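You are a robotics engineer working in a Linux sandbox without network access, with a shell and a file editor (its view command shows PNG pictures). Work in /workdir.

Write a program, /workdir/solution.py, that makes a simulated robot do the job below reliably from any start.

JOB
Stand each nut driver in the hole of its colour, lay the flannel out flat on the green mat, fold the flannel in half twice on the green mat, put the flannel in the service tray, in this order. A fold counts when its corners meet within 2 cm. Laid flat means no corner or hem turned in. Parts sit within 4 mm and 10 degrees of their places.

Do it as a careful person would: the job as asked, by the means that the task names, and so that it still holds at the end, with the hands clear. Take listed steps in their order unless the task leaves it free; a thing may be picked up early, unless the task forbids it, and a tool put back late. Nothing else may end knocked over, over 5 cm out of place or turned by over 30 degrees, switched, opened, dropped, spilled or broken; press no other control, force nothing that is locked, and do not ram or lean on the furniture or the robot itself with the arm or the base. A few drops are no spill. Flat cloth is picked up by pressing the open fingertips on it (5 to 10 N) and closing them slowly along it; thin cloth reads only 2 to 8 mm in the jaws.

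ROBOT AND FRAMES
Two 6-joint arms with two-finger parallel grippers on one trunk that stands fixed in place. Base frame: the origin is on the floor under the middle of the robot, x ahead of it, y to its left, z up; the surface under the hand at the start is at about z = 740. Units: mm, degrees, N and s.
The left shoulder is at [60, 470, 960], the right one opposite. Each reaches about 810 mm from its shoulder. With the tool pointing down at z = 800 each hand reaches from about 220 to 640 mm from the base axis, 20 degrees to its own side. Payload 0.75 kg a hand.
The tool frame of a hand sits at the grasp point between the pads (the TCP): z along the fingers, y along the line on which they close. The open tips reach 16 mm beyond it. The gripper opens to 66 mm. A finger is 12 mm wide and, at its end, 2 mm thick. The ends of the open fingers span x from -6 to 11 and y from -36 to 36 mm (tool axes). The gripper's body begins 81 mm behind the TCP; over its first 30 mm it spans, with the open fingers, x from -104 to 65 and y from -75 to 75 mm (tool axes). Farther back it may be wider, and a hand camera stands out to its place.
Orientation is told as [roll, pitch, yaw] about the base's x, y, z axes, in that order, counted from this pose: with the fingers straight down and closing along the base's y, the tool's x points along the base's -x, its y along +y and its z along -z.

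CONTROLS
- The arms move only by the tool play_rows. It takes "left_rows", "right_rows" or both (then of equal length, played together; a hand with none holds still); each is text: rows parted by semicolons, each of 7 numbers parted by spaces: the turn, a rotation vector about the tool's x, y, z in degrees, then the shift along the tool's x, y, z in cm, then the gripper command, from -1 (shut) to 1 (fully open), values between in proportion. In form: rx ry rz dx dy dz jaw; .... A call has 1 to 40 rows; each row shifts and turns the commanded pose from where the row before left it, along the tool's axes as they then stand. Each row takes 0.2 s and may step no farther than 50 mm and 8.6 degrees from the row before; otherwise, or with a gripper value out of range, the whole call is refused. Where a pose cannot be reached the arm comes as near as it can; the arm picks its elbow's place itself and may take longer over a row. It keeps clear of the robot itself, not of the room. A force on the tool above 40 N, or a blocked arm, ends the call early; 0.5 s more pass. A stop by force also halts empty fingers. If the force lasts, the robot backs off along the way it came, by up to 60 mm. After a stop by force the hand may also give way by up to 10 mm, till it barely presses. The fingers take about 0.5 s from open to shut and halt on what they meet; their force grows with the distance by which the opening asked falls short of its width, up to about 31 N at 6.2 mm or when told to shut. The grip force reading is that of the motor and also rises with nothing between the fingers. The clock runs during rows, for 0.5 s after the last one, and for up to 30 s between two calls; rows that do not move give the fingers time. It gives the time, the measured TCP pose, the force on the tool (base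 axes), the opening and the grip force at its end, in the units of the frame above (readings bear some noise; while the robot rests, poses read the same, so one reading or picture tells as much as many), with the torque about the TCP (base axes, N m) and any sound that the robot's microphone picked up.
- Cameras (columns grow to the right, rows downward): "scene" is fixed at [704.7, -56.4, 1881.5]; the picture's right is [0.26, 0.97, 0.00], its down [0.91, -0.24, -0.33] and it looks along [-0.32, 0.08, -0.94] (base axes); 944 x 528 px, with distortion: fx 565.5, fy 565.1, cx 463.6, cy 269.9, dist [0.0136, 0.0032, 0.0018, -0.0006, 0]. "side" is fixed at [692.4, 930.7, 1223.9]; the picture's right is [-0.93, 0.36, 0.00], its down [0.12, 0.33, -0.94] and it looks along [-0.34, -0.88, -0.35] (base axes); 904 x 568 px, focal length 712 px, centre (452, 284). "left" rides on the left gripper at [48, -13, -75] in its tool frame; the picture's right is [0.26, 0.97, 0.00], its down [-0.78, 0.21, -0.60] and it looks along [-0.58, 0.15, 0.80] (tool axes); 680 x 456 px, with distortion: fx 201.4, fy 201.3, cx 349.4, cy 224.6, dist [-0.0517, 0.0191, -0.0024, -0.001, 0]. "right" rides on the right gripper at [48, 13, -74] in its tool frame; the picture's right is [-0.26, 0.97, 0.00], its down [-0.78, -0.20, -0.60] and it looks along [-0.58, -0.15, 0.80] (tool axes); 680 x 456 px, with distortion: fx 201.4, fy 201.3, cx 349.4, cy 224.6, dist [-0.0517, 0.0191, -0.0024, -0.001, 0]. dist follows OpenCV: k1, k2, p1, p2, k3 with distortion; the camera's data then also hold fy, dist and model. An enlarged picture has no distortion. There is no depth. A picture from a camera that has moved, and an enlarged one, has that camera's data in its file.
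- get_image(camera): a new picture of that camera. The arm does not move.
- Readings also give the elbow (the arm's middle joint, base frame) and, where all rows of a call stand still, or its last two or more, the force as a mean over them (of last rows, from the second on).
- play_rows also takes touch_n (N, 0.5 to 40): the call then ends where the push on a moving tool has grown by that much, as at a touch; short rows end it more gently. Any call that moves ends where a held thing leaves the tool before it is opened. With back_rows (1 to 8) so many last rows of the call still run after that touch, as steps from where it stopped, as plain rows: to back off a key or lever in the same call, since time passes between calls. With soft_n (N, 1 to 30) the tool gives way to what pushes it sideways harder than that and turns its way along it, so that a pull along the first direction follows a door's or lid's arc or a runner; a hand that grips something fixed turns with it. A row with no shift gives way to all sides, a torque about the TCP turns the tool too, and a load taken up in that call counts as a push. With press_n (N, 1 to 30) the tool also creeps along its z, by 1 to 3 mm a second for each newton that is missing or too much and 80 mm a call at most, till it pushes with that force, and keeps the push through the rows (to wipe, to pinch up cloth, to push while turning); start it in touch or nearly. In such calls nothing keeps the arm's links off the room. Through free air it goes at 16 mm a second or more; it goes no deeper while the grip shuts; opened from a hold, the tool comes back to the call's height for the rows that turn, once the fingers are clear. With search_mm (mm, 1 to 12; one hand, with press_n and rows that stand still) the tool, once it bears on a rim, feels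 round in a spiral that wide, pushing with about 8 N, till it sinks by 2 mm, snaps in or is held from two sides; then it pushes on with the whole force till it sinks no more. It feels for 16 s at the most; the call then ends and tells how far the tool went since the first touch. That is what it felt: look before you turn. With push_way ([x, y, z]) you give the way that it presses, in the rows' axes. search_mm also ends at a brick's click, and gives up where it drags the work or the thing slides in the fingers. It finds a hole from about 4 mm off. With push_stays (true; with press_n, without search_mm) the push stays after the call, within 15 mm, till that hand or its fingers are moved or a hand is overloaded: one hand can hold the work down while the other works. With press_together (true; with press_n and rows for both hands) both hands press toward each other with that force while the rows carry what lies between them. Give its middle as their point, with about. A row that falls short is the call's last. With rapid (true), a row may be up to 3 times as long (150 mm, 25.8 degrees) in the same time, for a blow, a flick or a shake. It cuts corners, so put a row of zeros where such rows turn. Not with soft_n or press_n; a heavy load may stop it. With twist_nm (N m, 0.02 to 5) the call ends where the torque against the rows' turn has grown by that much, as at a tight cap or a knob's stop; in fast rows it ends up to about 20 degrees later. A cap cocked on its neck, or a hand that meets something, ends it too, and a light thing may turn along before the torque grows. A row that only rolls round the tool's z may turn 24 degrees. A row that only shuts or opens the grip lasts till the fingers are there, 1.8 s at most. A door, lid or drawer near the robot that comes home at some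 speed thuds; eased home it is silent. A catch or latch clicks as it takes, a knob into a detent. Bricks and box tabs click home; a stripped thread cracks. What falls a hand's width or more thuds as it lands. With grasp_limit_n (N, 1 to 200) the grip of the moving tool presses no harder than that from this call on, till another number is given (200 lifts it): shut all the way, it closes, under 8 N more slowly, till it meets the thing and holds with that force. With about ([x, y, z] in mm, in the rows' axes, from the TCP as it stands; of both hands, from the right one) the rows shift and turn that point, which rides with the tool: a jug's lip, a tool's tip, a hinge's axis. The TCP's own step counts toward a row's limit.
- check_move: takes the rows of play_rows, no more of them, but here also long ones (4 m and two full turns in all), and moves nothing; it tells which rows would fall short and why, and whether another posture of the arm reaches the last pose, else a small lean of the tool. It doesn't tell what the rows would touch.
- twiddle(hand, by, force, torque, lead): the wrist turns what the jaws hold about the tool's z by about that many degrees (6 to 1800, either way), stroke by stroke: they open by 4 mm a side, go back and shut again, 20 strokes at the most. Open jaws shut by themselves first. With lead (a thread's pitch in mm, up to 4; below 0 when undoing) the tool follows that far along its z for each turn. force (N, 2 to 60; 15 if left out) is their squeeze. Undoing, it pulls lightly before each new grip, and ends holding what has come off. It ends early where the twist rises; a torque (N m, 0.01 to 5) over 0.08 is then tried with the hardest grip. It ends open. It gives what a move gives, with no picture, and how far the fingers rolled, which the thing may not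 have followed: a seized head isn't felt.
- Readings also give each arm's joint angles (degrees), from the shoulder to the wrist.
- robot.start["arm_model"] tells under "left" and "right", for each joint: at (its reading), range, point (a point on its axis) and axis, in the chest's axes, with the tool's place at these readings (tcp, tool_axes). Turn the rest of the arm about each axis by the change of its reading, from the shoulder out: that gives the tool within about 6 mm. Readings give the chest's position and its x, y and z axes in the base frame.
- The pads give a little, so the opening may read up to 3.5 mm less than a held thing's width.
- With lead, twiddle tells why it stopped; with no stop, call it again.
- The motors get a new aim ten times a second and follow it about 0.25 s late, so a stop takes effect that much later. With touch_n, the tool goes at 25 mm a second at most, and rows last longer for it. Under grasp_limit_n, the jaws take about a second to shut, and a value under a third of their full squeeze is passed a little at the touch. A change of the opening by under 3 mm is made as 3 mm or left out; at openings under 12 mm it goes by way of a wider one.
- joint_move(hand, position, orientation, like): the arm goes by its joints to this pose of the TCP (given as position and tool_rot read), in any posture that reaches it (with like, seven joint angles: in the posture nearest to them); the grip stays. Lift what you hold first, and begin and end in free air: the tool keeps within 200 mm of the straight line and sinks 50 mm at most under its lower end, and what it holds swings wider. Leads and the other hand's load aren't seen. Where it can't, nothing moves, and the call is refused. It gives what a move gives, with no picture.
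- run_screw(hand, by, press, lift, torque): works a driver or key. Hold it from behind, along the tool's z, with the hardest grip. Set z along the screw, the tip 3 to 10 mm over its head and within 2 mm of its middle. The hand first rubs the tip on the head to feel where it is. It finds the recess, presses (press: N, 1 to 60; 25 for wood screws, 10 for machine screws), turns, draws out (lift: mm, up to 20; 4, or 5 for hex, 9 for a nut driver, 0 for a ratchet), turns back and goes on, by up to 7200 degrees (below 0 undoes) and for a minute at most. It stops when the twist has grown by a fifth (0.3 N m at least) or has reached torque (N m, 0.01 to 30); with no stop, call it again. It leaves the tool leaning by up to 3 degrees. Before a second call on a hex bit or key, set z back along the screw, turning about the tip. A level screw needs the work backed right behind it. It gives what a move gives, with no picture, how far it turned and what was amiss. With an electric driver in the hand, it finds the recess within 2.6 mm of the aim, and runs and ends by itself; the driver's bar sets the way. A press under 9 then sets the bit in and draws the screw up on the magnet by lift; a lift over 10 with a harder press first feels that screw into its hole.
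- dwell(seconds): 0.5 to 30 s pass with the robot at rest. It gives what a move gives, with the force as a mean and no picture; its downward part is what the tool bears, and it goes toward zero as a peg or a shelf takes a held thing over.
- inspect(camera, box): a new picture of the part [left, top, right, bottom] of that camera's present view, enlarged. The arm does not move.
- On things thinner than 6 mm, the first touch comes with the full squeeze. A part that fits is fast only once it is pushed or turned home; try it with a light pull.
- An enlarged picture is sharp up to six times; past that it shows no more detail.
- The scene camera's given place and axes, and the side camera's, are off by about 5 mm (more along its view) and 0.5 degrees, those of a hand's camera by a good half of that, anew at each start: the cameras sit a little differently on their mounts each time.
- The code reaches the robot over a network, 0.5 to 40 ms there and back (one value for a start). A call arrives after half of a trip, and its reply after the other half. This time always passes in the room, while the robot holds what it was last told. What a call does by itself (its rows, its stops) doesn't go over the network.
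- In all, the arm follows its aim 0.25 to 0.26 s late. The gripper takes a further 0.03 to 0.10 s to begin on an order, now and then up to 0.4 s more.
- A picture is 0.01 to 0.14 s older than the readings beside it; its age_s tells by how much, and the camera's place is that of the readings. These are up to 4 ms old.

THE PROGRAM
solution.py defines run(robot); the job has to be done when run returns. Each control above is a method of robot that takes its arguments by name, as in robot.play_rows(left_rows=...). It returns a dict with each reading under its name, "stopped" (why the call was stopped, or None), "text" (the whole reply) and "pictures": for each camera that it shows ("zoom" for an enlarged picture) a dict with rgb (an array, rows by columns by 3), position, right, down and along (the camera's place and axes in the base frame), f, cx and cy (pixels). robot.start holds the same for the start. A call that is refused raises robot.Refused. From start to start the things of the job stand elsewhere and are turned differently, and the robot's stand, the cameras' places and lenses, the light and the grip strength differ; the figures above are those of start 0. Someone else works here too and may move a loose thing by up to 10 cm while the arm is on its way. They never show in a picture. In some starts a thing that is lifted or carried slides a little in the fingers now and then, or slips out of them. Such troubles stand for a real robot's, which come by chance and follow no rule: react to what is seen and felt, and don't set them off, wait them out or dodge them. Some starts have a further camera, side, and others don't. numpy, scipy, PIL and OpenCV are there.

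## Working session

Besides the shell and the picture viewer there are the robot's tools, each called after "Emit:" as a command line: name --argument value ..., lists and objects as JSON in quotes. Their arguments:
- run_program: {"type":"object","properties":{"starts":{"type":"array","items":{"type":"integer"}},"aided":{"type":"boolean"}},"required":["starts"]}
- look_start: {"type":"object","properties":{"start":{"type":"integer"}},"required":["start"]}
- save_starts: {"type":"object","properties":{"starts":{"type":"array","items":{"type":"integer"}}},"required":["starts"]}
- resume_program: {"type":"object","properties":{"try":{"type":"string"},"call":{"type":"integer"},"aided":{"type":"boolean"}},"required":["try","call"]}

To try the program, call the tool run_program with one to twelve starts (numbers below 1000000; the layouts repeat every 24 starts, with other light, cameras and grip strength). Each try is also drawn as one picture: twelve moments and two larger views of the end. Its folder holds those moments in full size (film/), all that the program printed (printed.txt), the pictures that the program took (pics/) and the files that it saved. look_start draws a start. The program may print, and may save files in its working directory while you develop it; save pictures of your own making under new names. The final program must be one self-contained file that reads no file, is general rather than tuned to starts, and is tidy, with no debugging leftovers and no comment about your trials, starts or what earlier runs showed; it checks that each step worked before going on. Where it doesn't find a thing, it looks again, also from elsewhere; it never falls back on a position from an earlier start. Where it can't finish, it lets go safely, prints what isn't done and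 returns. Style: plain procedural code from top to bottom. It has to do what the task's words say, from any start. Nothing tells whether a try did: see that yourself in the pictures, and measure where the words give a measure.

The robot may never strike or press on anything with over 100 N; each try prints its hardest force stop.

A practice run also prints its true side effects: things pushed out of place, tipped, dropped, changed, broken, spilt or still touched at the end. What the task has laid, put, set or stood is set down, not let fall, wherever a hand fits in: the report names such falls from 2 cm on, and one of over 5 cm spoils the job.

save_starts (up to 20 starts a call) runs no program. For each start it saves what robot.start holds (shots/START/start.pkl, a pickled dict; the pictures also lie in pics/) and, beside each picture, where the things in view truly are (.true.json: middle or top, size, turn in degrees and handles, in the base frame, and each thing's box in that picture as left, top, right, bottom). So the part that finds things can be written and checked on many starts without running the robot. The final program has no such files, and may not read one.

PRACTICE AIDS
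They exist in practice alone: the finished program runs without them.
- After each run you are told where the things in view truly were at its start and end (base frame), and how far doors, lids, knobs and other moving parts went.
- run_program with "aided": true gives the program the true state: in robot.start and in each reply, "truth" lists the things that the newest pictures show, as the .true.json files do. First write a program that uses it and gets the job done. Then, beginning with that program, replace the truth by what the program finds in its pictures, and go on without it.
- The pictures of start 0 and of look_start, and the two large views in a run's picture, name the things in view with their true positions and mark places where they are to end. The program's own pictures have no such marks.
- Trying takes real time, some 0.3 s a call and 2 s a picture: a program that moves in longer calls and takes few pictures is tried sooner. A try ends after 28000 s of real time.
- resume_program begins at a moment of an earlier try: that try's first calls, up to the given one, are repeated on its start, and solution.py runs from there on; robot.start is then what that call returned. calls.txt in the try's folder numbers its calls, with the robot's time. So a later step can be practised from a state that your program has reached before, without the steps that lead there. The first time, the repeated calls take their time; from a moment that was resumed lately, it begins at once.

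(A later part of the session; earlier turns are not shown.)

```bash
cd /workdir; cat src/h_cloth_sight.py src/i_hanging_sight.py src/k_spreading.py
```

```text
# ---------------------------------------------------------------- seeing the flannel

LONG_SIDE, SHORT_SIDE, HEM, CLOTH_CELL = 392.0, 335.0, 17.0, 1.5


def cloth_in(camera, centre, half, z):
    """The flannel in a top view: its mask, its outline and where its red stripes are, or None."""
    view, places, valid = top_view(camera, centre, half, z, CLOTH_CELL)
    warmth = (view[..., 0] - view[..., 2]) / (view.sum(-1) + 20)
    on_mat = within(S.mat, (-MAT_HALF, MAT_HALF), places, -4)
    in_tray = within(S.tray, TRAY_OUTSIDE, places, 12)
    yellow = (view[..., 1] - view[..., 2]) / (view.sum(-1) + 20)
    sure = valid & (warmth > 0.18) & (yellow > 0.15)
    if sure.sum() < 500:
        return None
    usual, usual_yellow = np.median(warmth[sure]), np.median(yellow[sure])
    stripes = (warmth > 0.9 * usual) & (tint(view)[..., 0] > np.median(tint(view)[sure, 0]) + 0.28)
    mask = np.where(on_mat, warmth > 0.45 * usual, (yellow > 0.68 * usual_yellow) & (warmth > 0.7 * usual)
                    | stripes & ~in_tray) & valid
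    mask = cv2.morphologyEx(mask.astype(np.uint8), cv2.MORPH_OPEN, np.ones((3, 3), np.uint8))
    mask = cv2.morphologyEx(mask, cv2.MORPH_CLOSE, cv2.getStructuringElement(cv2.MORPH_ELLIPSE, (7, 7)))
    contour = max(cv2.findContours(mask, cv2.RETR_EXTERNAL, cv2.CHAIN_APPROX_NONE)[0], key=cv2.contourArea, default=None)
    if contour is None or cv2.contourArea(contour) * CLOTH_CELL ** 2 < 6000:
        return None
    mask = cv2.drawContours(np.zeros_like(mask), [contour], 0, 1, -1)
    outline = ndimage.gaussian_filter1d(places[contour[:, 0, 1], contour[:, 0, 0]], 1.0, 0, mode="wrap")
    ground = (mask == 0) & ((view[..., 1] > 1.12 * view[..., 0]) | (warmth > 0.06) & ~on_mat)
    cloth = SimpleNamespace(view=view, ground=ground, centre=centre, origin=places[0, 0], mask=mask.astype(np.float32), outline=evenly(outline, 2.0),
                            depth=cv2.distanceTransform(mask, cv2.DIST_L2, 5) * CLOTH_CELL - CLOTH_CELL / 2,
                            stripes=(stripes & (mask > 0)).astype(np.float32),
                            share=mask.sum() * CLOTH_CELL ** 2 / (LONG_SIDE * SHORT_SIDE), middle=places[mask > 0].mean(0))
    cloth.corners = sharp_corners(cloth)
    return cloth


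def value_at(cloth, layer, places):
    places = np.asarray(places, float)
    cells = ((places[..., :2] - cloth.origin) / CLOTH_CELL)[..., ::-1]
    return sample(layer, cells.reshape(-1, 1, 2)).reshape(places.shape[:-1])


def evenly(outline, step):
    """A closed outline with its points evenly spaced, going anticlockwise."""
    closed = np.vstack([outline, outline[:1]])
    if np.sum(closed[:-1, 0] * closed[1:, 1] - closed[1:, 0] * closed[:-1, 1]) < 0:
        closed = closed[::-1]
    run = np.r_[0, np.cumsum(length(np.diff(closed, axis=0)))]
    return np.stack([np.interp(np.arange(0, run[-1], step), run, closed[:, i]) for i in (0, 1)], -1)


def sharp_corners(cloth):
    """The points of the outline that jut out, each matched with the looks of a true corner."""
    outline = cloth.outline
    ahead, behind = (unit(np.roll(outline, shift, 0) - outline) for shift in (-12, 12))
    angles = np.degrees(np.arctan2(ahead[:, 0] * behind[:, 1] - ahead[:, 1] * behind[:, 0], np.sum(ahead * behind, 1))) % 360
    peaks = np.flatnonzero((angles == ndimage.minimum_filter1d(angles, 17, mode="wrap")) & (angles < 145))
    return [match_corner(cloth, outline[i], heading(ahead[i]) + angles[i] / 2, angles[i]) for i in peaks]


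def match_corner(cloth, place, inward, angle):
    """Fit two square edges, with a stripe beside the short one; `long` is the long one's heading."""
    steps = np.arange(4.0, 35.0, 5.0)
    row = lambda offset: np.stack([np.full(len(steps), offset), steps], -1)
    inside, outside = (np.vstack([row(offset), row(offset)[:, ::-1]]) for offset in (3.0, -3.0))
    places = place + np.stack(np.mgrid[-6:7:1.5, -6:7:1.5], -1).reshape(-1, 1, 2)
    best = SimpleNamespace(place=place, inward=inward, angle=angle, long=inward, likeness=0.0)
    for turn in np.arange(-20, 21, 4):
        for side in (-1, 1):
            axes = np.array([direction(inward + turn + 45 * side), direction(inward + turn - 45 * side)])
            seen = lambda layer, points: value_at(cloth, layer, places + points @ axes).mean(1)
            stripe = np.max([seen(cloth.stripes, row(offset)) for offset in HEM + np.array([-3, 0, 3])], 0)
            likeness = (seen(cloth.mask, inside) * (1 - seen(cloth.mask, outside))) ** 2 * (0.3 + 0.7 * stripe)
            if likeness.max() > max(best.likeness, 0.2):
                fitted = places[likeness > likeness.max() - 0.02, 0].mean(0)
                best = SimpleNamespace(place=fitted, inward=inward + turn, angle=angle, long=inward + turn + 45 * side,
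                                       likeness=likeness.max())
    return best


def near_grips(cloth):
    """For each hand, the outermost spot where the side that faces the robot runs straight across the stripes."""
    slopes = np.gradient(ndimage.gaussian_filter(cloth.stripes, 1.5))
    along = S.mat[2] - 90 + wrap(np.angle(np.sum((slopes[0] + 1j * slopes[1]) ** 2), True) / 2 - S.mat[2] + 90, 180)
    chords = np.roll(cloth.outline, -7, 0) - cloth.outline
    before, after = np.roll(unit(chords), 7, 0), unit(chords)
    local = to_frame(np.array([0, 0, along]), cloth.outline)
    allowed = np.full(len(local), 24.0)
    for corner in cloth.corners:
        if corner.likeness > 0.6 and abs(wrap(corner.long - along, 180)) < 40:
            allowed[length(cloth.outline - corner.place) < 24] = 42.0
    straight = np.minimum(before @ direction(along), after @ direction(along)) > np.cos(np.radians(allowed))
    if abs(wrap(along - S.mat[2] + 90)) > 40 or straight.sum() < 80:
        return {}
    spots = np.flatnonzero(straight & (np.abs(local[:, 1] - np.median(local[straight, 1])) < 20 + allowed))
    grips = {}
    for hand, sign, inset in zip(HANDS, (-1, 1), (4, 7)):
        i = (spots[np.argmax(sign * local[spots, 0])] - sign * inset) % len(local)
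        inner = cloth.outline[(i - 18 * sign) % len(local)]
        beyond = np.max(sign * (local[local[:, 1] < local[i, 1] + 70, 0] - local[i, 0]))
        grips[hand] = SimpleNamespace(place=cloth.outline[i], index=i, beyond=beyond,
                                      inward=wrap(heading(sign * (cloth.outline[i] - inner)) + 90))
    return grips


def side_is_straight(cloth, grips):
    """Whether the flannel lies broad, and its outline runs fairly straight from one grip to the other."""
    left, right = grips["left"], grips["right"]
    arc = np.roll(cloth.outline, -left.index, 0)[:(right.index - left.index) % len(cloth.outline) + 1]
    chord = right.place - left.place
    return cloth.share > 0.42 and length(chord) > 235 and np.abs((arc - left.place) @ across(unit(chord))).max() < 28


def sides_of(corners):
    return length(np.roll(corners, -1, 0) - corners)


def outermost(cloth, way):
    """The corner of the outline that lies farthest along a heading."""
    place = cloth.outline[np.argmax(cloth.outline @ direction(way))]
    seen = min(cloth.corners, key=lambda corner: length(corner.place - place), default=None)
    return seen.place if seen and seen.likeness > 0.6 and length(seen.place - place) < 6 else place


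def four_corners(cloth):
    """The corners of an oblong outline, anticlockwise from the one nearest the mat's near left."""
    sides = np.roll(cloth.outline, -10, 0) - cloth.outline
    turn = np.angle(np.sum(np.exp(4j * (np.arctan2(sides[:, 1], sides[:, 0]) - np.radians(S.mat[2])))), True) / 4
    return np.array([outermost(cloth, S.mat[2] + turn + way) for way in (135, 225, 315, 45)])


def lies_flat(cloth):
    """Whether the flannel lies on the mat with a long edge toward the robot, and no corner or hem turned in."""
    corners = four_corners(cloth)
    lack = np.tile([LONG_SIDE, SHORT_SIDE], 2) - sides_of(corners)
    dent = max(cv2.pointPolygonTest(corners.astype(np.float32), tuple(point), True) for point in cloth.outline)
    likeness = [max((each.likeness for each in cloth.corners if length(each.place - corner) < 6), default=0) for corner in corners]
    log("flat?", lack, "dent %.1f" % dent, np.array(likeness) * 10, "share %.3f" % cloth.share, "off %.0f" % (np.abs(to_frame(S.mat, corners)) - MAT_HALF).max())  # DEV
    return min(likeness) > 0.55 and lack.max() < 20 and dent < 16 and cloth.share > 0.98 and \
        within(S.mat, (-MAT_HALF, MAT_HALF), corners, 8).all()


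def cloth_on_table(middle=None):
    """The flannel as seen from above, in a field round the mat or round another middle."""
    middle = S.mat[:2] if middle is None else middle
    return cloth_in(take_close_up("scene", mat_corners(90) + at_height(middle - S.mat[:2], 0)), middle, MAT_HALF + 130, TABLE_Z + 3)


def look_at_cloth(hands=HANDS, middle=None):
    """Move these hands out of the way and look at the flannel from above."""
    park(hands, mat_corners(10) if middle is None else np.vstack([mat_corners(10), tray_corners()]))
    cloth = cloth_on_table(middle)
    describe(cloth)  # DEV
    if cloth is None:
        raise Trouble("the flannel is not to be seen")
    return cloth


def lies_as_before(cloth):
    """Whether no part of the flannel has come on to ground that was bare."""
    now = cloth_on_table(cloth.centre)
    bare = ndimage.binary_erosion(cloth.ground, iterations=5)
    if now is not None and np.sum(now.mask[bare]) * CLOTH_CELL ** 2 >= 900: log("MOVED", np.sum(now.mask[bare]) * CLOTH_CELL ** 2)  # DEV
    return now is not None and np.sum(now.mask[bare]) * CLOTH_CELL ** 2 < 900




# ---------------------------------------------------------------- seeing the hanging flannel

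def upright_view(camera, top, facing):
    """The picture laid on an upright plane under a place: colours and places, indexed by depth and width."""
    depths, widths = np.arange(210.0, 470.0), np.arange(-130.0, 130.0)
    places = top - depths[:, None, None] * UP + widths[:, None] * at_height(direction(facing - 90), 0)
    return cv2.GaussianBlur(sample(camera["rgb"].astype(np.float32), project(camera, places)), (0, 0), 1.5, sigmaY=0.8), places


def level_stripes(view):
    """Each red stripe that runs across a view between yellow cloth, as its row in every column or nan."""
    red, green, blue = np.moveaxis(view, -1, 0)
    hue = (green - blue) / np.maximum(red - blue, 0.3 * red + 3)
    beside = np.minimum(np.roll(hue, 9, 0), np.roll(hue, -9, 0))
    ridge = (beside - hue) * (beside > 0.5) * (red > blue + 8)
    labels, count = ndimage.label(ridge > 0.16)
    stripes = []
    for label in range(1, count + 1):
        weights = (ridge - 0.15) * (labels == label)
        thickness = (weights > 0).sum(0)
        rows = np.arange(len(view)) @ weights / (weights.sum(0) + 1e-9)
        rows[(thickness < 3) | (thickness > 14)] = np.nan
        if np.isfinite(rows).sum() >= 22:
            stripes.append(rows)
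    return stripes


def hem_contrast(view, rows):
    """How sharply the picture changes a hem's width below a stripe, in each column."""
    below = np.nan_to_num(rows)[:, None] + np.arange(8, 42)
    levels = np.log(sample(view, np.stack([np.broadcast_to(np.arange(len(rows))[:, None], below.shape), below], -1)) + 8)
    return np.abs(levels[:, 5:] - levels[:, :-5]).max((1, 2))


def crossing(origins, rays):
    """The points nearest to pairs of sight lines."""
    gap, cosine = origins[1] - origins[0], np.sum(rays[0] * rays[1], -1)
    return origins[0] + rays[0] * ((rays[0] @ gap - cosine * (rays[1] @ gap)) / (1 - cosine ** 2))[:, None]


def hem_spots(cameras, top, facing):
    """Spots on the stripe of a hem that hangs level before two cameras, one above the other."""
    views, places = zip(*(upright_view(camera, top, facing) for camera in cameras))
    eyes, others, spots = [camera["position"] for camera in cameras], level_stripes(views[1]), []
    for rows in level_stripes(views[0]):
        curves = []
        for other in others:
            shared = np.flatnonzero(np.isfinite(rows + other))
            overlap = len(shared) / np.sum(np.isfinite(rows) | np.isfinite(other))
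            if len(shared) >= 22 and overlap > 0.4:
                rays = [unit(places[0][0, shared] - found[shared, None] * UP - eye) for found, eye in zip((rows, other), eyes)]
                curve = ndimage.gaussian_filter1d(crossing(eyes, rays), 2.0, 0, mode="nearest")
                if np.median(length((curve - top)[:, :2])) < 125:
                    curves.append((overlap, shared, curve))
        if curves:
            _, shared, curve = max(curves, key=lambda match: match[0])
            contrast = hem_contrast(views[0], rows)[shared]
            for i in range(10, len(curve) - 10, 3):
                around = slice(max(0, i - 16), i + 17)
                way = unit(curve[around][-3:].mean(0) - curve[around][:3].mean(0))
                spots.append(SimpleNamespace(place=curve[i], depth=length(curve[i] - top), contrast=np.median(contrast[around]),
                                             slope=abs(np.degrees(np.arcsin(way @ unit(curve[i] - top)))),
                                             slant=wrap(heading(way) - facing + 90), margin=min(i, len(curve) - i)))
    return spots
# ---------------------------------------------------------------- spreading the flannel
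# Hung from a corner, the flannel has a stretch of its far hem level, next to the far end of a long edge.
# Stretched between these two, it hangs flat, with the other long edge free.

HANGING_Z = 1390.0
HANG = SHORT_SIDE - 24  # from the fingertips down to the free edge, held by a long edge
FLAP = 27.0  # how far a held edge lies beyond the fingertips when it is put down


def take_corner(cloth):
    """With the right hand, pinch the flannel where it looks most like a true corner."""
    failed = []
    for _ in range(5):
        plans = []
        for corner in cloth.corners + [SimpleNamespace(place=cloth.middle, likeness=-0.5)]:
            plan = plan_pinch("right", cloth, corner.place, failed)
            if plan:
                plans.append((corner.likeness + length(corner.place - cloth.middle) / 800 - plan.cost / 100, plan))
        if not plans:
            break
        log("take worth %.2f cost %.0f" % (max(w for w, _ in plans), max(plans, key=lambda rated: rated[0])[1].cost))  # DEV
        plan = max(plans, key=lambda rated: rated[0])[1]
        if pinch(plan, cloth, 75.0 if cloth.share < 0.35 else 35.0):
            return
        let_go(["right"])
        cloth, failed = look_at_cloth(), failed + [plan.yaw]
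    raise Mishap("the right hand could not pinch the flannel")


def hanging_spot():
    """A spot well inside the mat over which both hands can work."""
    local = np.stack(np.mgrid[-110:1:10, -110:201:10], -1).reshape(-1, 2)
    spots = from_frame(S.mat, local)
    return spots[np.argmin(distance_from("right", spots) + 3 * (distance_from("left", spots) - 720).clip(0)
                           + 2 * (330 - spots[:, 0]).clip(0) + (local - [-20, 0]) ** 2 @ [0.01, 0.004])]


def pointing(hand, place, lean, twist):
    """The posture at a place with the fingers leaning away from the shoulder, or None."""
    options = postures(hand, place, tool_axes(bearing(hand, place), lean) @ about_z(-twist), TIP, 1)
    return next((q for q in options if abs(q[3]) < 90 and q[2] > 28), None)


def roll_to(hand, angle):
    """Turn the wrist's last joint, and let the flannel come to rest."""
    q = np.r_[S.goal[hand][:5], angle]
    carry({hand: list(np.linspace(S.goal[hand], q, int(abs(angle - S.goal[hand][5]) / 8) + 2)) + [q] * 4})


def sight_hem(stands, steepest):
    """Look from both stands of the left hand for the best spot on a level hem; None unless it is seen twice."""
    top, cameras, found = now_at("right")[0], [take_picture("left")], None
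    facing = bearing("left", top)
    for _ in range(4):
        stands.reverse()
        follow({"left": line("left", S.goal["left"], *tool_pose("left", stands[0], TIP), step=20) + [stands[0]]})
        cameras.append(take_picture("left"))
        spots = [spot for spot in hem_spots(sorted(cameras[-2:], key=lambda camera: camera["position"][2]), top, facing)
                 if spot.slope < steepest and abs(spot.slant) < 35 and spot.contrast > 0.4 and 285 < spot.depth < 395]
        before, found = found, min(spots, key=lambda spot: spot.depth + spot.slope + 0.2 * abs(spot.slant), default=None)
        if found is None:
            return None
        log("hem", found.place, "depth %.0f slope %.0f slant %.0f contrast %.1f" % (found.depth, found.slope, found.slant, found.contrast))  # DEV
        if before and min(length(spot.place - before.place) for spot in spots) < 5:
            return found
    return None


def grip_hem(spot):
    """From below, get the left hand's fingers round a hanging hem and shut them; returns whether they hold it."""
    forward = at_height(direction(bearing("left", spot.place)), 0)
    options = (pointing("left", spot.place + 8 * (forward + UP), lean, 90) for lean in range(135, 109, -5))
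    q = next((q for q in options if q is not None), None)
    if q is None:
        return False
    place, axes = tool_pose("left", q, TIP)
    before = line("left", q, place - 65 * axes[:, 2])[-1]
    follow({"left": swing("left", S.goal["left"], before)}, 44.0)
    settle(["left"], 2.0)
    move("left", place, axes, step=14)
    set_opening(["left"], 0.0, 3)
    move("left", place - 45 * forward, step=14)
    log("HELD hem", holds_cloth("left"), width("left"), "lean %.0f" % np.degrees(np.arccos(-axes[2, 2]))); snap(); take_picture("left")  # DEV
    return holds_cloth("left")


def catch_hem():
    """Hang the flannel from the right hand and turn it till the left hand can take its level hem."""
    spot = hanging_spot()
    top, facing = at_height(spot, HANGING_Z), bearing("left", spot)
    roll = 160.0 * np.sign(S.goal["right"][5])
    glide([{"right": above_mat(aimed_at("right")[0], 200)}, {"right": top}], {"right": bearing("right", spot) - 0.9 * roll})
    stands = [pointing("left", at_height(spot - 200 * direction(facing), HANGING_Z - depth), 97, 0) for depth in (400, 350)]
    travel("left", stands[0], FULLY_OPEN, 930)
    settle(["left"], 4.0)
    for turn, share in enumerate(np.r_[1:-1.1:-0.25, -0.6:1.1:0.4]):
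        roll_to("right", share * roll)
        hem = sight_hem(stands, 12 if turn < 9 else 22)
        if hem and grip_hem(hem):
            return True
        if hem:
            move("left", aimed_at("left")[0] - at_height(50 * direction(facing), 30), opening=FULLY_OPEN)
            follow({"left": swing("left", S.goal["left"], stands[0])})
    snap()  # DEV
    return False


def trail_out():
    """Draw the flannel that hangs from the right hand along the mat, so that its lowest corner lies bare."""
    park(["left"], mat_corners(10))
    start, end = from_frame(S.mat, [[-20, 130], [-40, -170]])
    start = end + unit(start - end) * min(300, 300 - (distance_from("right", start) - 640))
    glide([{"right": above_mat(start, 500)}, {"right": above_mat(0.8 * start + 0.2 * end, 420)}, {"right": above_mat(end, 130)}])
    let_go(["right"])


def farthest_left(height, side):
    """How far along the mat the left hand can carry the flannel at a height."""
    xs = np.arange(-200.0, 241.0, 4.0)
    reached = distance_from("left", from_frame(S.mat, np.c_[xs, np.full(len(xs), side)])) < reach_at("left", height)
    return xs[reached].max(initial=xs[0])


def home_corner():
    """Where on the mat the flannel's near left corner is to lie: the nearer the left shoulder, the farther the mat is."""
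    far = distance_from("left", S.mat)
    return np.array([max(np.interp(far, [700, 860], [-168, -186]), 250 - S.mat[0]), np.interp(far, [720, 860], [196, 222])])


def lay_away(span, side, height=HANG + 14):
    """Lay the flannel that hangs roughly by a long edge down away from the robot, so that its free edge lies nearest."""
    start = max(230 - S.mat[0], -205)
    while farthest_left(110, side) < start + 225:
        side += 5
    run = min(290.0, farthest_left(110, side) - start)
    station = lambda x, height: abreast(from_frame(S.mat, [start + x, side]), span, height)
    glide([station(10, height + 40), station(0, height)])
    set_opening(HANDS, 0.0, 4)
    glide([station(200, height - 100)], step=36)
    glide([station(run, 110)], step=18)
    let_go(HANDS)


def open_up(cloth):
    """Get a long edge of the flannel to lie on the near side of the mat."""
    take_corner(cloth)
    if not catch_hem():
        return trail_out()
    end = abreast(from_frame(S.mat, [-100, home_corner()[1] - 35]), 290, 390)
    halfway = {hand: (aimed_at(hand)[0] + end[hand]) / 2 for hand in HANDS}
    halfway["right"] += 60 * unit(halfway["right"] - halfway["left"])
    glide([halfway, end])
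    span = stretch() - 6
    lay_away(span, home_corner()[1] - 18 + min(span - 382, 0), HANG - 11)


def plan_hem_grip(hand, grip):
    plans = (plan_sweep(hand, grip.place, grip.inward, tilt=tilt) for tilt in (5.0, 1.0))
    return to_frame(S.mat, grip.place)[0] > 9 - MAT_HALF[0] and next(filter(None, plans), None)


def take_near_side(cloth):
    """Slide the ends of the near side to where the hands can take them, and take them; returns the grips and their plans."""
    for _ in range(5):
        grips = near_grips(cloth)
        if not grips:
            break
        plans = [plan_hem_grip(hand, grips[hand]) for hand in HANDS]
        if all(plans) and sweep(plans, cloth):
            return grips, plans
        if not all(plans):
            hand = HANDS[bool(plans[0])]
            place = to_frame(S.mat, grips[hand].place)
            goal = [max(280 - S.mat[0], -175), home_corner()[1] - grips[hand].beyond if hand == "left" else place[1]]
            inward = unit(cloth.middle - grips[hand].place)
            slide(cloth, grips[hand].place + np.arange(40, 200, 5)[:, None] * inward, from_frame(S.mat, goal) - grips[hand].place)
        cloth = look_at_cloth()
    raise Mishap("the near side of the flannel is out of reach")


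def lift_edge(cloth):
    """Take the near side by its ends and stretch it in the air along the mat; returns the span, and where the left hand is."""
    grips, plans = take_near_side(cloth)
    side = home_corner()[1] - grips["left"].beyond
    hang_up(from_frame(S.mat, [-90, side]), HANG + 50, {plan.hand: S.mat[2] + plan.yaw - plan.inward for plan in plans})
    return stretch(), side


def fling(stroke):
    """Draw the hanging flannel back, swing it forward, and lower it just as its free edge has swung farthest."""
    course = [(share * stroke, 0) for share in [0.33, 0.78] + [1] * 10 + [0.5]] + [(0, 5), (0, 45), (25, 75), (50, 100)]
    back = at_height(direction(S.mat[2] + 180), 0)
    carry({hand: [line(hand, S.goal[hand], aimed_at(hand)[0] + x * back - drop * UP)[-1] for x, drop in course] for hand in HANDS})


def lay_out(span, side):
    """Lay the flannel that hangs by a long edge flat toward the robot. Where the left arm is too short, it is swung out."""
    near = home_corner()[0] + FLAP
    station = lambda x, height: abreast(from_frame(S.mat, [x, side]), span, height)
    wanted = near + HANG + 25
    far = min(wanted, farthest_left(HANG + 10, side))
    glide([station(far, HANG + 30)])
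    log("deficit", wanted - far)  # DEV
    if wanted - far > 12:
        fling(min(2.2 * (wanted - far), 95))
    else:
        glide([station(far - 5, HANG + 12), station(far - 45, HANG - 20)], step=18)
    glide([station(near + 55, 62)], step=18)
    lead_edge(station(near, 0).values(), S.mat[2] + 180, 19, 20)
    leave_edge()


def spread_flannel(folded):
    """Get the flannel flat on the mat, a long edge toward the robot; returns how it lies."""
    layings = []
    for _ in range(30):
        cloth = look_at_cloth()
        save_state("round%d" % S.count)  # DEV
        if lies_flat(cloth):
            return cloth
        if S.last["t"] > getattr(S, "limit", 1e9): break  # DEV
        try:
            grips = near_grips(cloth)
            log("GRIPS", [(g.place, int(g.inward), int(g.beyond)) for g in grips.values()], grips and side_is_straight(cloth, grips))  # DEV
            if len(layings) < 6 and not folded and grips and side_is_straight(cloth, grips):
                # A hem that is turned under comes out only when it hangs free, so the edges take turns.
                whole = length(grips["left"].place - grips["right"].place) > LONG_SIDE - 77
                layings.append(lay_out if whole and layings[-1:] != [lay_out] else lay_away)
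                log("DO", layings[-1].__name__)  # DEV
                layings[-1](*lift_edge(cloth))
            else:
                layings, folded = [], False
                log("DO open_up")  # DEV
                open_up(cloth)
        except Mishap as mishap:
            log("MISHAP", mishap)  # DEV
            put_down()
    raise Trouble("the flannel could not be laid flat")
```

```bash
cd /workdir; cat src/l_folding.py src/m_stowing.py src/z_run.py src/y_dev.py
```

```text
# ---------------------------------------------------------------- folding the flannel
# Each fold: the length of the edge that is carried over, the depth of the result, how far from the
# corners the hands take hold, how far they lean apart, and how far to the right they put the edge down.

FIRST_FOLD = SimpleNamespace(size=LONG_SIDE, depth=165.0, insets=np.array([[24.0], [-24.0]]), lean=0, aside=4.0)
SECOND_FOLD = SimpleNamespace(size=165.0, depth=193.0, insets=np.array([[28.0], [-18.0]]), lean=32, aside=0.0)
PATS = ((26, 24), (9, 32), (9, 9))  # how far from a corner, along both its edges


def far_edge(way, size):
    """The left and the right corner of the edge that lies farthest along a heading."""
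    cloth = cloth_on_table()
    describe(cloth)  # DEV
    corners = cloth and np.array([outermost(cloth, way + side) for side in (45, -45)])
    if cloth is None or abs(length(corners[1] - corners[0]) - size) > 22:
        raise Mishap("the far edge of the flannel is not to be seen")
    return corners


def take_near_edge(cloth, fold):
    """Take the edge that faces the robot by both its ends, the hands facing each other."""
    for attempt in range(3):
        near_left, near_right, far_right, far_left = four_corners(cloth)
        way = heading(far_left + far_right - near_left - near_right)
        edges = [near_left, near_right] + fold.insets * unit(near_right - near_left)
        plans = [plan_sweep(hand, edge, way, way + turn, fold.lean + 4 * attempt)
                 for hand, edge, turn in zip(HANDS, edges, (-90, 90))]
        if not all(plans):
            break
        if sweep(plans, cloth):
            tipsnap(half=60)  # DEV
            return
        cloth = look_at_cloth()
    raise Mishap("the near edge could not be taken")


def draw_near(fold):
    """Raise the held edge over the near side of the mat till the far edge is in reach; returns that edge's corners."""
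    held, wanted = np.array([aimed_at(hand)[0][:2] for hand in HANDS]), fold.depth - 195
    side = min(to_frame(S.mat, held[0])[1], 185.0)
    reached = lambda x, tilt: low_pose("left", [from_frame(S.mat, [x - FLAP, side])], S.mat[2] - 90,
                                       S.mat[2] + 180, tilt, TABLE_Z + 20, fold.lean)
    while side < 196 and not reached(wanted, 5):
        side += 4
    while wanted > fold.depth - 239 and not reached(wanted, -10):
        wanted -= 4
    ends = from_frame(S.mat, [max(-205, 205 - S.mat[0]), side] - np.array([[0, 0], [0, length(held[1] - held[0])]]))
    height = fold.depth - 26
    lead_edge((held + ends) / 2, S.mat[2], 0.6 * height, 0, fold.lean)
    for _ in range(4):
        lead_edge(ends, S.mat[2], height, 0, fold.lean)
        corners = far_edge(S.mat[2], fold.size)
        beyond = to_frame(S.mat, corners)[:, 0].min() - wanted
        log("beyond", beyond, height)  # DEV
        if beyond < 10:
            break
        height += beyond
    return corners


def pat_down(cloth, way, least):
    """Pat the two corners that lie farthest along a heading, so that the creases of the grips lie flat."""
    paths = {}
    for hand, side in zip(HANDS, (-90, 90)):
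        corner = outermost(cloth, way - side / 2)
        spots = [corner - back * direction(way) + inset * direction(way + side) for back, inset in PATS]
        path = [reaching(hand, above_mat(spots[1], -4), 0, least)]
        if path[0] is not None:
            for spot in spots:
                for height in (36, 36, 24, 12, 3, -4, -4, -4, 10, 24, 36):
                    path += line(hand, path[-1], above_mat(spot, height), count=1)
            travel(hand, path[1], 0.0, TABLE_Z + 100)
            paths[hand] = path[1:] + line(hand, path[-1], above_mat(spots[-1], 70), count=2)
    if paths:
        settle(list(paths), 2.0)
        follow(paths)


def depths_of(cloth, corners, way):
    """At both corners of the far edge, how far it is back to the fold; None if too much of that is hidden."""
    lanes, steps = np.linspace(0.08, 0.92, 22), np.arange(-30.0, 270.0)
    starts, back = corners[0] + lanes[:, None] * (corners[1] - corners[0]), -direction(way)
    inside = value_at(cloth, cloth.mask, starts[:, None] + steps[:, None] * back) > 0.5
    ends = np.stack([steps[inside.argmax(1)], steps[::-1][inside[:, ::-1].argmax(1)]], -1)
    beyond = starts[:, None] + (ends + [-7, 7])[..., None] * back
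    seen = (value_at(cloth, cloth.ground.astype(np.float32), beyond) > 0.5).all(1) & inside.any(1)
    if seen.sum() < 4:
        return None
    eye = camera_at("scene")["position"]
    depths = np.ptp(ends, axis=1) + 1 - 5 * np.abs((eye[:2] - beyond[:, 1]) @ back) / (eye[2] - TABLE_Z)
    log("DEPTHS", np.where(seen, depths, 0).round().astype(int))  # DEV
    return np.polyval(np.polyfit(lanes[seen], depths[seen], int(np.ptp(lanes[seen]) > 0.35)), [0.08, 0.92])


def lay_over(fold):
    """Lead the held edge over to the far one; returns the heading of that move.

    How much cloth the fingers hold varies, so the fold is rolled to its place by sight while the edge is still high.
    """
    span, corners, flaps = span_of(aimed_at), draw_near(fold), np.full((2, 1), FLAP + 6)

    def lead(short, height, tilt):
        way = heading(corners[1] - corners[0]) + 90
        ends = corners.mean(0) + (fold.insets.mean() + fold.aside + np.array([[-span], [span]]) / 2) * direction(way - 90)
        lead_edge(ends - (flaps + short) * direction(way), way, height, tilt, fold.lean)
        return way

    for short, height in ((fold.depth - 30, fold.depth - 22), (90, 110)):
        corners = far_edge(lead(short, height, 0), fold.size)
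    for _ in range(3):
        way, cloth = lead(42, 66, 10), cloth_on_table()
        describe(cloth)  # DEV
        depths = cloth and depths_of(cloth, corners, way)
        log("ROLL", depths, flaps.ravel()); gaps("high", way, fold)  # DEV
        if depths is None or depths.max() < fold.depth + 2:
            break
        flaps = np.maximum(flaps - np.clip(1.8 * (depths[:, None] - fold.depth), 0, 16), 4)
    lead(10, 30, 20)
    return lead(0, 19, 20)


def fold_over(cloth, fold):
    """Carry the near edge over to the far one; returns how the flannel then lies."""
    take_near_edge(cloth, fold)
    way = lay_over(fold)
    gaps("lowered", way, fold)  # DEV
    leave_edge()
    cloth = look_at_cloth()
    gaps("released", way, fold)  # DEV
    pat_down(cloth, way, fold.lean)
    cloth = look_at_cloth()
    gaps("patted", way, fold); log("SIDES", sides_of(four_corners(cloth))); corner_snaps(cloth, way, fold); save_state("fold%d" % (1 + (fold is SECOND_FOLD)))  # DEV
    if not is_folded(cloth, way, fold):
        raise Mishap("the corners of a fold do not meet")
    return cloth


def is_folded(cloth, way, fold):
    """Whether the outline is as small as it can only be where the corners meet."""
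    corners = np.array([outermost(cloth, way + side) for side in (135, 225, 315, 45)])
    sides, depths = sides_of(corners), depths_of(cloth, corners[:1:-1], way)
    log("FOLDED?", sides, depths, "share %.3f" % cloth.share)  # DEV
    return depths is not None and depths.max() < fold.depth + 16 and np.abs(sides - [fold.size, fold.depth] * 2).max() < 24


def strip_axis(strip):
    """The middle of a strip's left or near end, and the heading from there to its other end."""
    corners = four_corners(strip)
    middles = (corners + np.roll(corners, -1, 0)) / 2
    axes = np.roll(middles, 2, 0) - middles
    side = np.argmax(length(axes) + 10 * unit(axes) @ direction(S.mat[2] - 45))
    return middles[side], heading(axes[side])


def turn_strip(strip, pivot=75.0, lever=215.0):
    """Press on the once folded flannel with both hands, and swing its right end away from the robot."""
    last = from_frame(S.mat, [max(-183, 235 - S.mat[0]) + pivot, min(125, -40 - S.mat[1])])
    wanted = S.mat[2]
    while distance_from("right", last + lever * direction(wanted)) > 700:
        wanted -= 3
    for _ in range(3):
        end, way = strip_axis(strip)
        first, turn = end + pivot * direction(way), wrap(wanted - way)
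        log("turn", first, last, way, turn)  # DEV
        if abs(turn) < 14 and length(last - first) < 40:
            break
        paths, shares = {hand: [] for hand in HANDS}, np.linspace(0, 1, int(max(abs(turn) / 3.3, length(last - first) / 10)) + 2)
        for share in shares:
            spot = first + share * (last - first) + np.sin(np.pi * share) * turn / 3.6 * direction(S.mat[2] - 35)
            places = spot, spot + (lever + 8 * min(1, 8 * share)) * direction(way + share * turn)
            for hand, place in zip(HANDS, places):
                q = reaching(hand, above_mat(place, -10), 0.8 * turn * (share - 0.5), 24)
                if q is None:
                    raise Mishap("the folded flannel is out of reach")
                paths[hand].append(line(hand, q, above_mat(place, 2))[-1])
        for hand in HANDS:
            travel(hand, line(hand, paths[hand][0], tool_pose(hand, paths[hand][0], TIP)[0] + 30 * UP)[-1], 0.0, TABLE_Z + 100)
        settle(HANDS, 2.5)
        if lies_as_before(strip):
            follow({hand: line(hand, S.goal[hand], *tool_pose(hand, paths[hand][0], TIP), count=4) for hand in HANDS})
            follow({hand: paths[hand][:1] * 3 + paths[hand] for hand in HANDS}, press_n=3.0)
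            draw_off({hand: 60 * UP for hand in HANDS}, 12)
        strip = look_at_cloth()
        gaps("turned", S.mat[2] + 90, FIRST_FOLD); log("TURNED", to_frame(S.mat, four_corners(strip)).astype(int).tolist()); save_state("turned")  # DEV
    return strip


def fold_flannel():
    """Lay the flannel flat and fold it twice; where a fold goes wrong, begin afresh."""
    for attempt in range(6):
        cloth = spread_flannel(attempt > 0)
        save_state("flat")  # DEV
        try:
            return fold_over(turn_strip(fold_over(cloth, FIRST_FOLD)), SECOND_FOLD)
        except Mishap as mishap:
            log("MISHAP fold", mishap)  # DEV
            put_down()
    raise Trouble("the folds did not meet")


# ---------------------------------------------------------------- putting the flannel in the tray
# Picked up from the mat, the layers slide on each other. So the flannel is taken by its last fold only
# where that fold juts out and a finger can get under it: at the table's edge, and on the tray's wall.

TABLE_EDGE = -253.0  # in the mat's y
OVERHANG, BITE = 38.0, 26.0


def last_fold(packet, expected):
    """The middle of the last fold, which lies opposite the striped hems, and the heading from those hems to it."""
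    corners = four_corners(packet)
    middles = (corners + np.roll(corners, -1, 0)) / 2
    ways, scores = unit(np.roll(middles, 2, 0) - middles), []
    for middle, way in zip(middles, ways):
        band = middle + np.arange(-60, 61, 4)[:, None, None] * across(way) + np.arange(12, 45, 2)[:, None] * way
        scores.append(value_at(packet, packet.stripes, band).max(1).mean() + 0.3 * way @ direction(expected))
    side = np.argmax(scores)
    log("striped", np.array(scores) * 10, "depth", length(middles[side - 2] - middles[side]))  # DEV
    return middles[side] + (SECOND_FOLD.depth - 4) * ways[side], heading(ways[side])


def take_fold(hand, fold, way, low, level, tilt):
    """Bring one finger up under a fold that juts out along a heading, and shut the other on it."""
    axes = tipped(tool_axes(S.mat[2] + wrap(way + 90 - S.mat[2], 180)), way + 180, tilt)
    toe = lambda opening: TIP + [0, -np.sign(axes[2, 1]) * opening / 2, 0]
    place = lambda inset, height: above_mat(fold - inset * direction(way), height)
    options = [q for q in postures(hand, place(-15, low), axes, toe(FULLY_OPEN), 1) if q[4] > 0]
    if not options:
        raise Trouble("the folded flannel is out of reach")
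    travel(hand, options[0], FULLY_OPEN, TABLE_Z + 130)
    settle([hand], 2.0, toe(FULLY_OPEN))
    move(hand, place(BITE, low), axes, toe(FULLY_OPEN), step=10)
    tipsnap([hand], 60)  # DEV
    move(hand, place(BITE, level), axes, toe(FULLY_OPEN), step=7)
    tipsnap([hand], 60)  # DEV
    openings, path = np.r_[np.linspace(FULLY_OPEN, 16, 7), 0, 0, 0], [S.goal[hand]]
    for opening in openings:
        path.append(solve_near(hand, place(BITE, level + 6 - opening / 11), axes, path[-1], toe(opening)))
    follow({hand: path[1:]}, openings)
    log("HELD fold", width(hand), S.last[hand + "_grasp_force"]); gaps("held", way + 180); tipsnap([hand], 60)  # DEV
    if not holds_cloth(hand):
        set_opening([hand], FULLY_OPEN)
        move(hand, place(-25, level), axes, toe(FULLY_OPEN), step=12)
    return holds_cloth(hand)


def draw_on_to_wall(fold, way):
    """With the right hand, draw the flannel round by its fold, and leave that on the tray's wall."""
    if take_fold("right", fold, way, -30, 0, 62):
        start = to_frame(S.mat, aimed_at("right")[0])
        move("right", above_mat(from_frame(S.mat, start + [0, 25]), 55), tool_axes(yaw_of("right")), step=10)
        for x, y, turn in ((50, 25, 30), (100, 55, 65), (125, 115, 105), (115, 200, 150), (85, 300, 180)):
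            glide([{"right": above_mat(from_frame(S.mat, start + [x, y]), 55)}], {"right": way + 90 + turn}, 18)
        ends = from_frame(S.tray, [[x, TRAY_INSIDE[0][1] + OVERHANG - BITE] for x in range(-150, -216, -5)])
        end = next((end for end in ends if distance_from("right", end) < reach_at("right", 62) - 8), ends[-1])
        glide([{"right": above_mat(end - 150 * direction(S.tray[2] + 90), 55)}, {"right": above_mat(end, 62)}], step=18)
        gaps("wall", way); snap()  # DEV
        leave_edge(["right"])


def draw_into_tray(fold, way):
    """With the left hand, take the fold from the tray's wall, and draw the flannel on to the floor."""
    if take_fold("left", fold, way, 16, 38, 58):
        lane, way = np.mean(TRAY_INSIDE, 0)[0] - 4, S.tray[2] + 90
        for y, height, tilt in ((-70, 52, 45), (30, 50, 35), (65, 28, 30)):
            lead_edge([from_frame(S.tray, [lane, y])], way, height, tilt, hands=["left"])
            gaps("drag", way + 180); snap()  # DEV
        leave_edge(["left"])


def stow_flannel():
    middle, way = S.mat[:2], S.mat[2] + 180
    for _ in range(10):
        packet = look_at_cloth(middle=middle)
        log("PACKET", sides_of(four_corners(packet))); save_state("packet%d" % S.count); snap()  # DEV
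        fold, way = last_fold(packet, way)
        log("FOLD AT", to_frame(S.mat, fold), way); gaps("look", way + 180)  # DEV
        if within(S.tray, TRAY_INSIDE, packet.outline, 3).all():
            corner_snaps(packet, way + 180, SECOND_FOLD)  # DEV
            return
        turn, goal = wrap(S.mat[2] - 90 - way), from_frame(S.mat, [max(-110, 320 - S.mat[0]), TABLE_EDGE - OVERHANG])
        if within(S.tray, TRAY_INSIDE, fold, -10):
            draw_into_tray(fold, way)
        elif abs(turn) > 20:
            slide(packet, [packet.middle], goal + 170 * direction(S.mat[2] + 90) - packet.middle, 1.03 * turn)
            way += turn
        elif abs(to_frame(S.mat, fold)[1] - TABLE_EDGE + OVERHANG) > 7:
            slide(packet, [packet.middle], goal - fold, turn)
        else:
            draw_on_to_wall(fold, way)
            middle, way = from_frame(S.mat, [0, 200]), way + 180
    raise Trouble("the folded flannel could not be brought into the tray")


# ---------------------------------------------------------------- the job

def clear_away():
    """Put down what is still held, and take the hands out of the way."""
    if min(S.opening.values()) == 0:
        put_down()
    park(HANDS, square_round(np.array([480.0, 0.0]), 300, TABLE_Z))


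def run(robot):
    begin(robot)
    steps = [("finding the mat and the holes", survey), ("standing the nut drivers", stand_drivers),
             ("laying the flannel flat and folding it", fold_flannel), ("putting the flannel in the tray", stow_flannel)]
    try:
        while steps:
            steps[0][1]()
            save_state("after%d" % (4 - len(steps))); S.limit = S.last["t"] + 700  # DEV
            steps.pop(0)
        print("Done.")
    except (Trouble, robot.Refused) as trouble:
        print("Not done: %s (%s)." % ("; ".join(name for name, _ in steps), trouble))
        import traceback; log(traceback.format_exc())  # DEV
        try:
            clear_away()
        except (Trouble, robot.Refused) as trouble:
            print("The hands could not be taken out of the way (%s)." % trouble)
#DEVFILE
np.set_printoptions(precision=1, suppress=True, linewidth=250)
T0 = time.time(); S.debug = None; S.size = 0
def log(*a):
    with open("log.txt", "a") as f: print(*a, file=f)
def report(hands, n, options, stopped):
    r = S.last
    log("[%4.0f %6.1f] n%d" % (time.time() - T0, r["t"], n), {k: v for k, v in options.items() if k != "push_way"} or "",
        *["| %s %s e%s q%s F%s w%.1f g%.0f" % (h[0], now_at(h)[0], now_at(h)[0] - aimed_at(h)[0], S.reading[h].round().astype(int), np.round(r[h + "_ft_force"]).astype(int), width(h), r[h + "_grasp_force"]) for h in hands], stopped or "")
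    if stopped or "press_n" in options and any(length(now_at(h)[0] - aimed_at(h)[0]) > 22 for h in hands): log("      TEXT", " ".join(l for l in r["text"].split("\n") if not l.startswith(("left_", "right_", "chest", "t:")))[:500])
def save_state(name):
    pickle.dump({k: v for k, v in vars(S).items() if k not in ("robot",)}, open(name + ".pkl", "wb"))
    log("STATE", name, "t", S.last["t"])
def load_state(robot, path):
    S.grip = {}; vars(S).update(pickle.load(open(path, "rb"))); S.robot = robot
def keep(name, obj): pickle.dump(obj, open(name + ".pkl", "wb"))
def show(name, rgb): cv2.imwrite(name + ".jpg", np.clip(rgb, 0, 255).astype(np.uint8)[..., ::-1])


def record(name, camera):
    S.count = getattr(S, "count", 0) + 1
    c = dict(camera); c["rgb"] = cv2.imencode(".jpg", camera["rgb"][..., ::-1], [cv2.IMWRITE_JPEG_QUALITY, 96])[1]
    keep("c%03d_%s" % (S.count, name), dict(camera=c, truth=getattr(S, "truth", None), tray=S.tray, mat=getattr(S, "mat", None), holes=S.holes,
         tool={h: now_at(h, TCP) for h in HANDS}, held=getattr(S, "held", None), t=S.last["t"]))
    log("   pic c%03d_%s" % (S.count, name))




def describe(cloth):
    t = [o for o in (S.truth or []) if o["name"] == "flannel" and "own_corners" in o]
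    if t: log("TRUTH", np.array(t[0]["own_corners"]).astype(int).tolist(), {k: v for k, v in t[0].items() if k in ("lies_open", "top_z", "foot_top_z", "folds")})
    if cloth is None: return log("no cloth")
    log("cloth share %.2f" % cloth.share, [(*c.place.round().astype(int).tolist(), int(c.angle), round(float(c.likeness), 2)) for c in cloth.corners])
    im = cloth.view.copy(); cell = lambda p: tuple(int(round(v)) for v in ((np.asarray(p)[:2] - cloth.origin) / CLOTH_CELL)[::-1])
    for p in cloth.outline[::2]: cv2.circle(im, cell(p), 0, (255, 0, 255), -1)
    for c in cloth.corners:
        cv2.circle(im, cell(c.place), 4, (255, 255, 255), 1)
        if c.likeness > 0.3: cv2.line(im, cell(c.place), cell(c.place + 40 * c.likeness * direction(c.long)), (0, 255, 255), 2)
    for k, p in enumerate(t[0]["own_corners"] if t else []): cv2.putText(im, str(k), tuple(np.add(cell(p), (-4, 4)).tolist()), 0, 0.45, (0, 0, 255), 2)
    show("v%03d" % S.count, im)
def snap(name="side"):
    try: r = S.robot.get_image(camera=name)
    except Exception as e: name = "scene"; r = S.robot.get_image(camera=name)
    show("s%03d_%.0f_%s" % (S.count, S.last["t"], name), r["pictures"][name]["rgb"])
    t = [o for o in (r.get("truth") or []) if o["name"] == "flannel" and "own_corners" in o]
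    if t and 0: log("HANG", (max(now_at(h)[0][2] for h in HANDS if S.opening[h] == 0) - np.array(t[0]["own_corners"])[:, 2]).astype(int) if min(S.opening.values()) == 0 else "")
def true_corners():
    return np.array([o for o in S.truth if o["name"] == "flannel" and "own_corners" in o][0]["own_corners"], float)
def take_over(robot, path):
    load_state(robot, path); note(robot.start); S.goal = dict(S.reading)
    for h in HANDS:
        S.command[h] = read_pose(robot.start, h); S.opening[h] = 0.0 if width(h) < 12 else FULLY_OPEN; S.adrift[h] = True; S.lead[h] = np.zeros(6); anchor(h)
def variant(first):
    import os
    k = max(int(n[:3]) for n in os.listdir('/workdir/runs') if n[:3].isdigit()); log("VARIANT", os.getcwd(), k, k - first)
    return k - first
def tell(tag):
    take_close_up("scene", mat_corners(70)); c = true_corners(); d = c[:, None] - c
    log("TRUTH", tag, c.astype(int).tolist(), "3d %.0f xy %.0f" % (length(d).max(), length(d[..., :2]).max()), [o["top_z"] for o in S.truth if o["name"] == "flannel"])
def zsnap(points):
    r = S.robot.get_image(camera="side")["pictures"]["side"]; p = project(r, points); c = p.mean(0); h = np.abs(p - c).max()
    z = S.robot.inspect(camera="side", box=[int(c[0] - h), int(c[1] - h * .6), int(c[0] + h), int(c[1] + h * .6)])
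    show("h%03d_%.0f" % (S.count, S.last["t"]), z["pictures"]["zoom"]["rgb"])
def truth_now():
    S.truth = S.robot.get_image(camera="scene")["truth"]; return true_corners()
def tipsnap(hands=HANDS, half=45):
    for hand in hands:
        p, a = now_at(hand); cam = take_close_up(hand, p + np.array([[0, -half, -half], [0, half, -half], [0, half, half * .6], [0, -half, half * .6]]) @ a.T); show("h%03d_%s" % (S.count, hand), cam["rgb"])
    c = truth_now(); log("TIPS", *[(c[np.argmin(length(c - now_at(h)[0] + [0, 0, -3]))] - now_at(h)[0]).astype(int) for h in hands], [width(h) for h in hands])
def topsnap(centre, half=115, z=748):
    cam = take_close_up("scene", square_round(centre, half, z)); show("h%03d_top" % S.count, top_view(cam, centre[:2], half, z, 0.4)[0]); log("TOP", S.count, centre, true_corners().astype(int).tolist())
def pairs(tag):
    c = true_corners(); d = c[:, None] - c; o = np.argsort(length(d[0])); p = [(0, o[1]), tuple(o[2:])]
    log("PAIRS", tag, *["3d %.0f xy %.0f" % (length(c[a] - c[b]), length((c[a] - c[b])[:2])) for a, b in p])
def gaps(tag, way, fold=None):
    """true corner offsets against the lowest corner, along `way` (toward the hems) and to the left of it"""
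    c = truth_now(); a = direction(way); d = c[:, None] - c; rel = lambda p, q: np.r_[(p - q)[:2] @ a, (p - q)[:2] @ across(a), (p - q)[2]].round().astype(int).tolist()
    if fold is FIRST_FOLD:
        o = np.argsort(c[:, :2] @ across(a))[::-1]; ps = [sorted(p, key=lambda k: c[k, 2]) for p in (o[:2], o[2:])]
        log("GAPS1", tag, *[rel(c[t], c[b]) for b, t in ps], "3d %.0f" % max(length(c[t] - c[b]) for b, t in ps))
    else:
        b = np.argmin(c[:, 2]); log("GAPS2", tag, *[rel(c[(b + k) % 4], c[b]) for k in (1, 2, 3)], "3d %.0f xy %.0f" % (length(d).max(), length(d[..., :2]).max()))
def corner_snaps(cloth, way, fold):
    for side in (45, -45): topsnap(outermost(cloth, way + side) - 25 * direction(way + side), 60)
```

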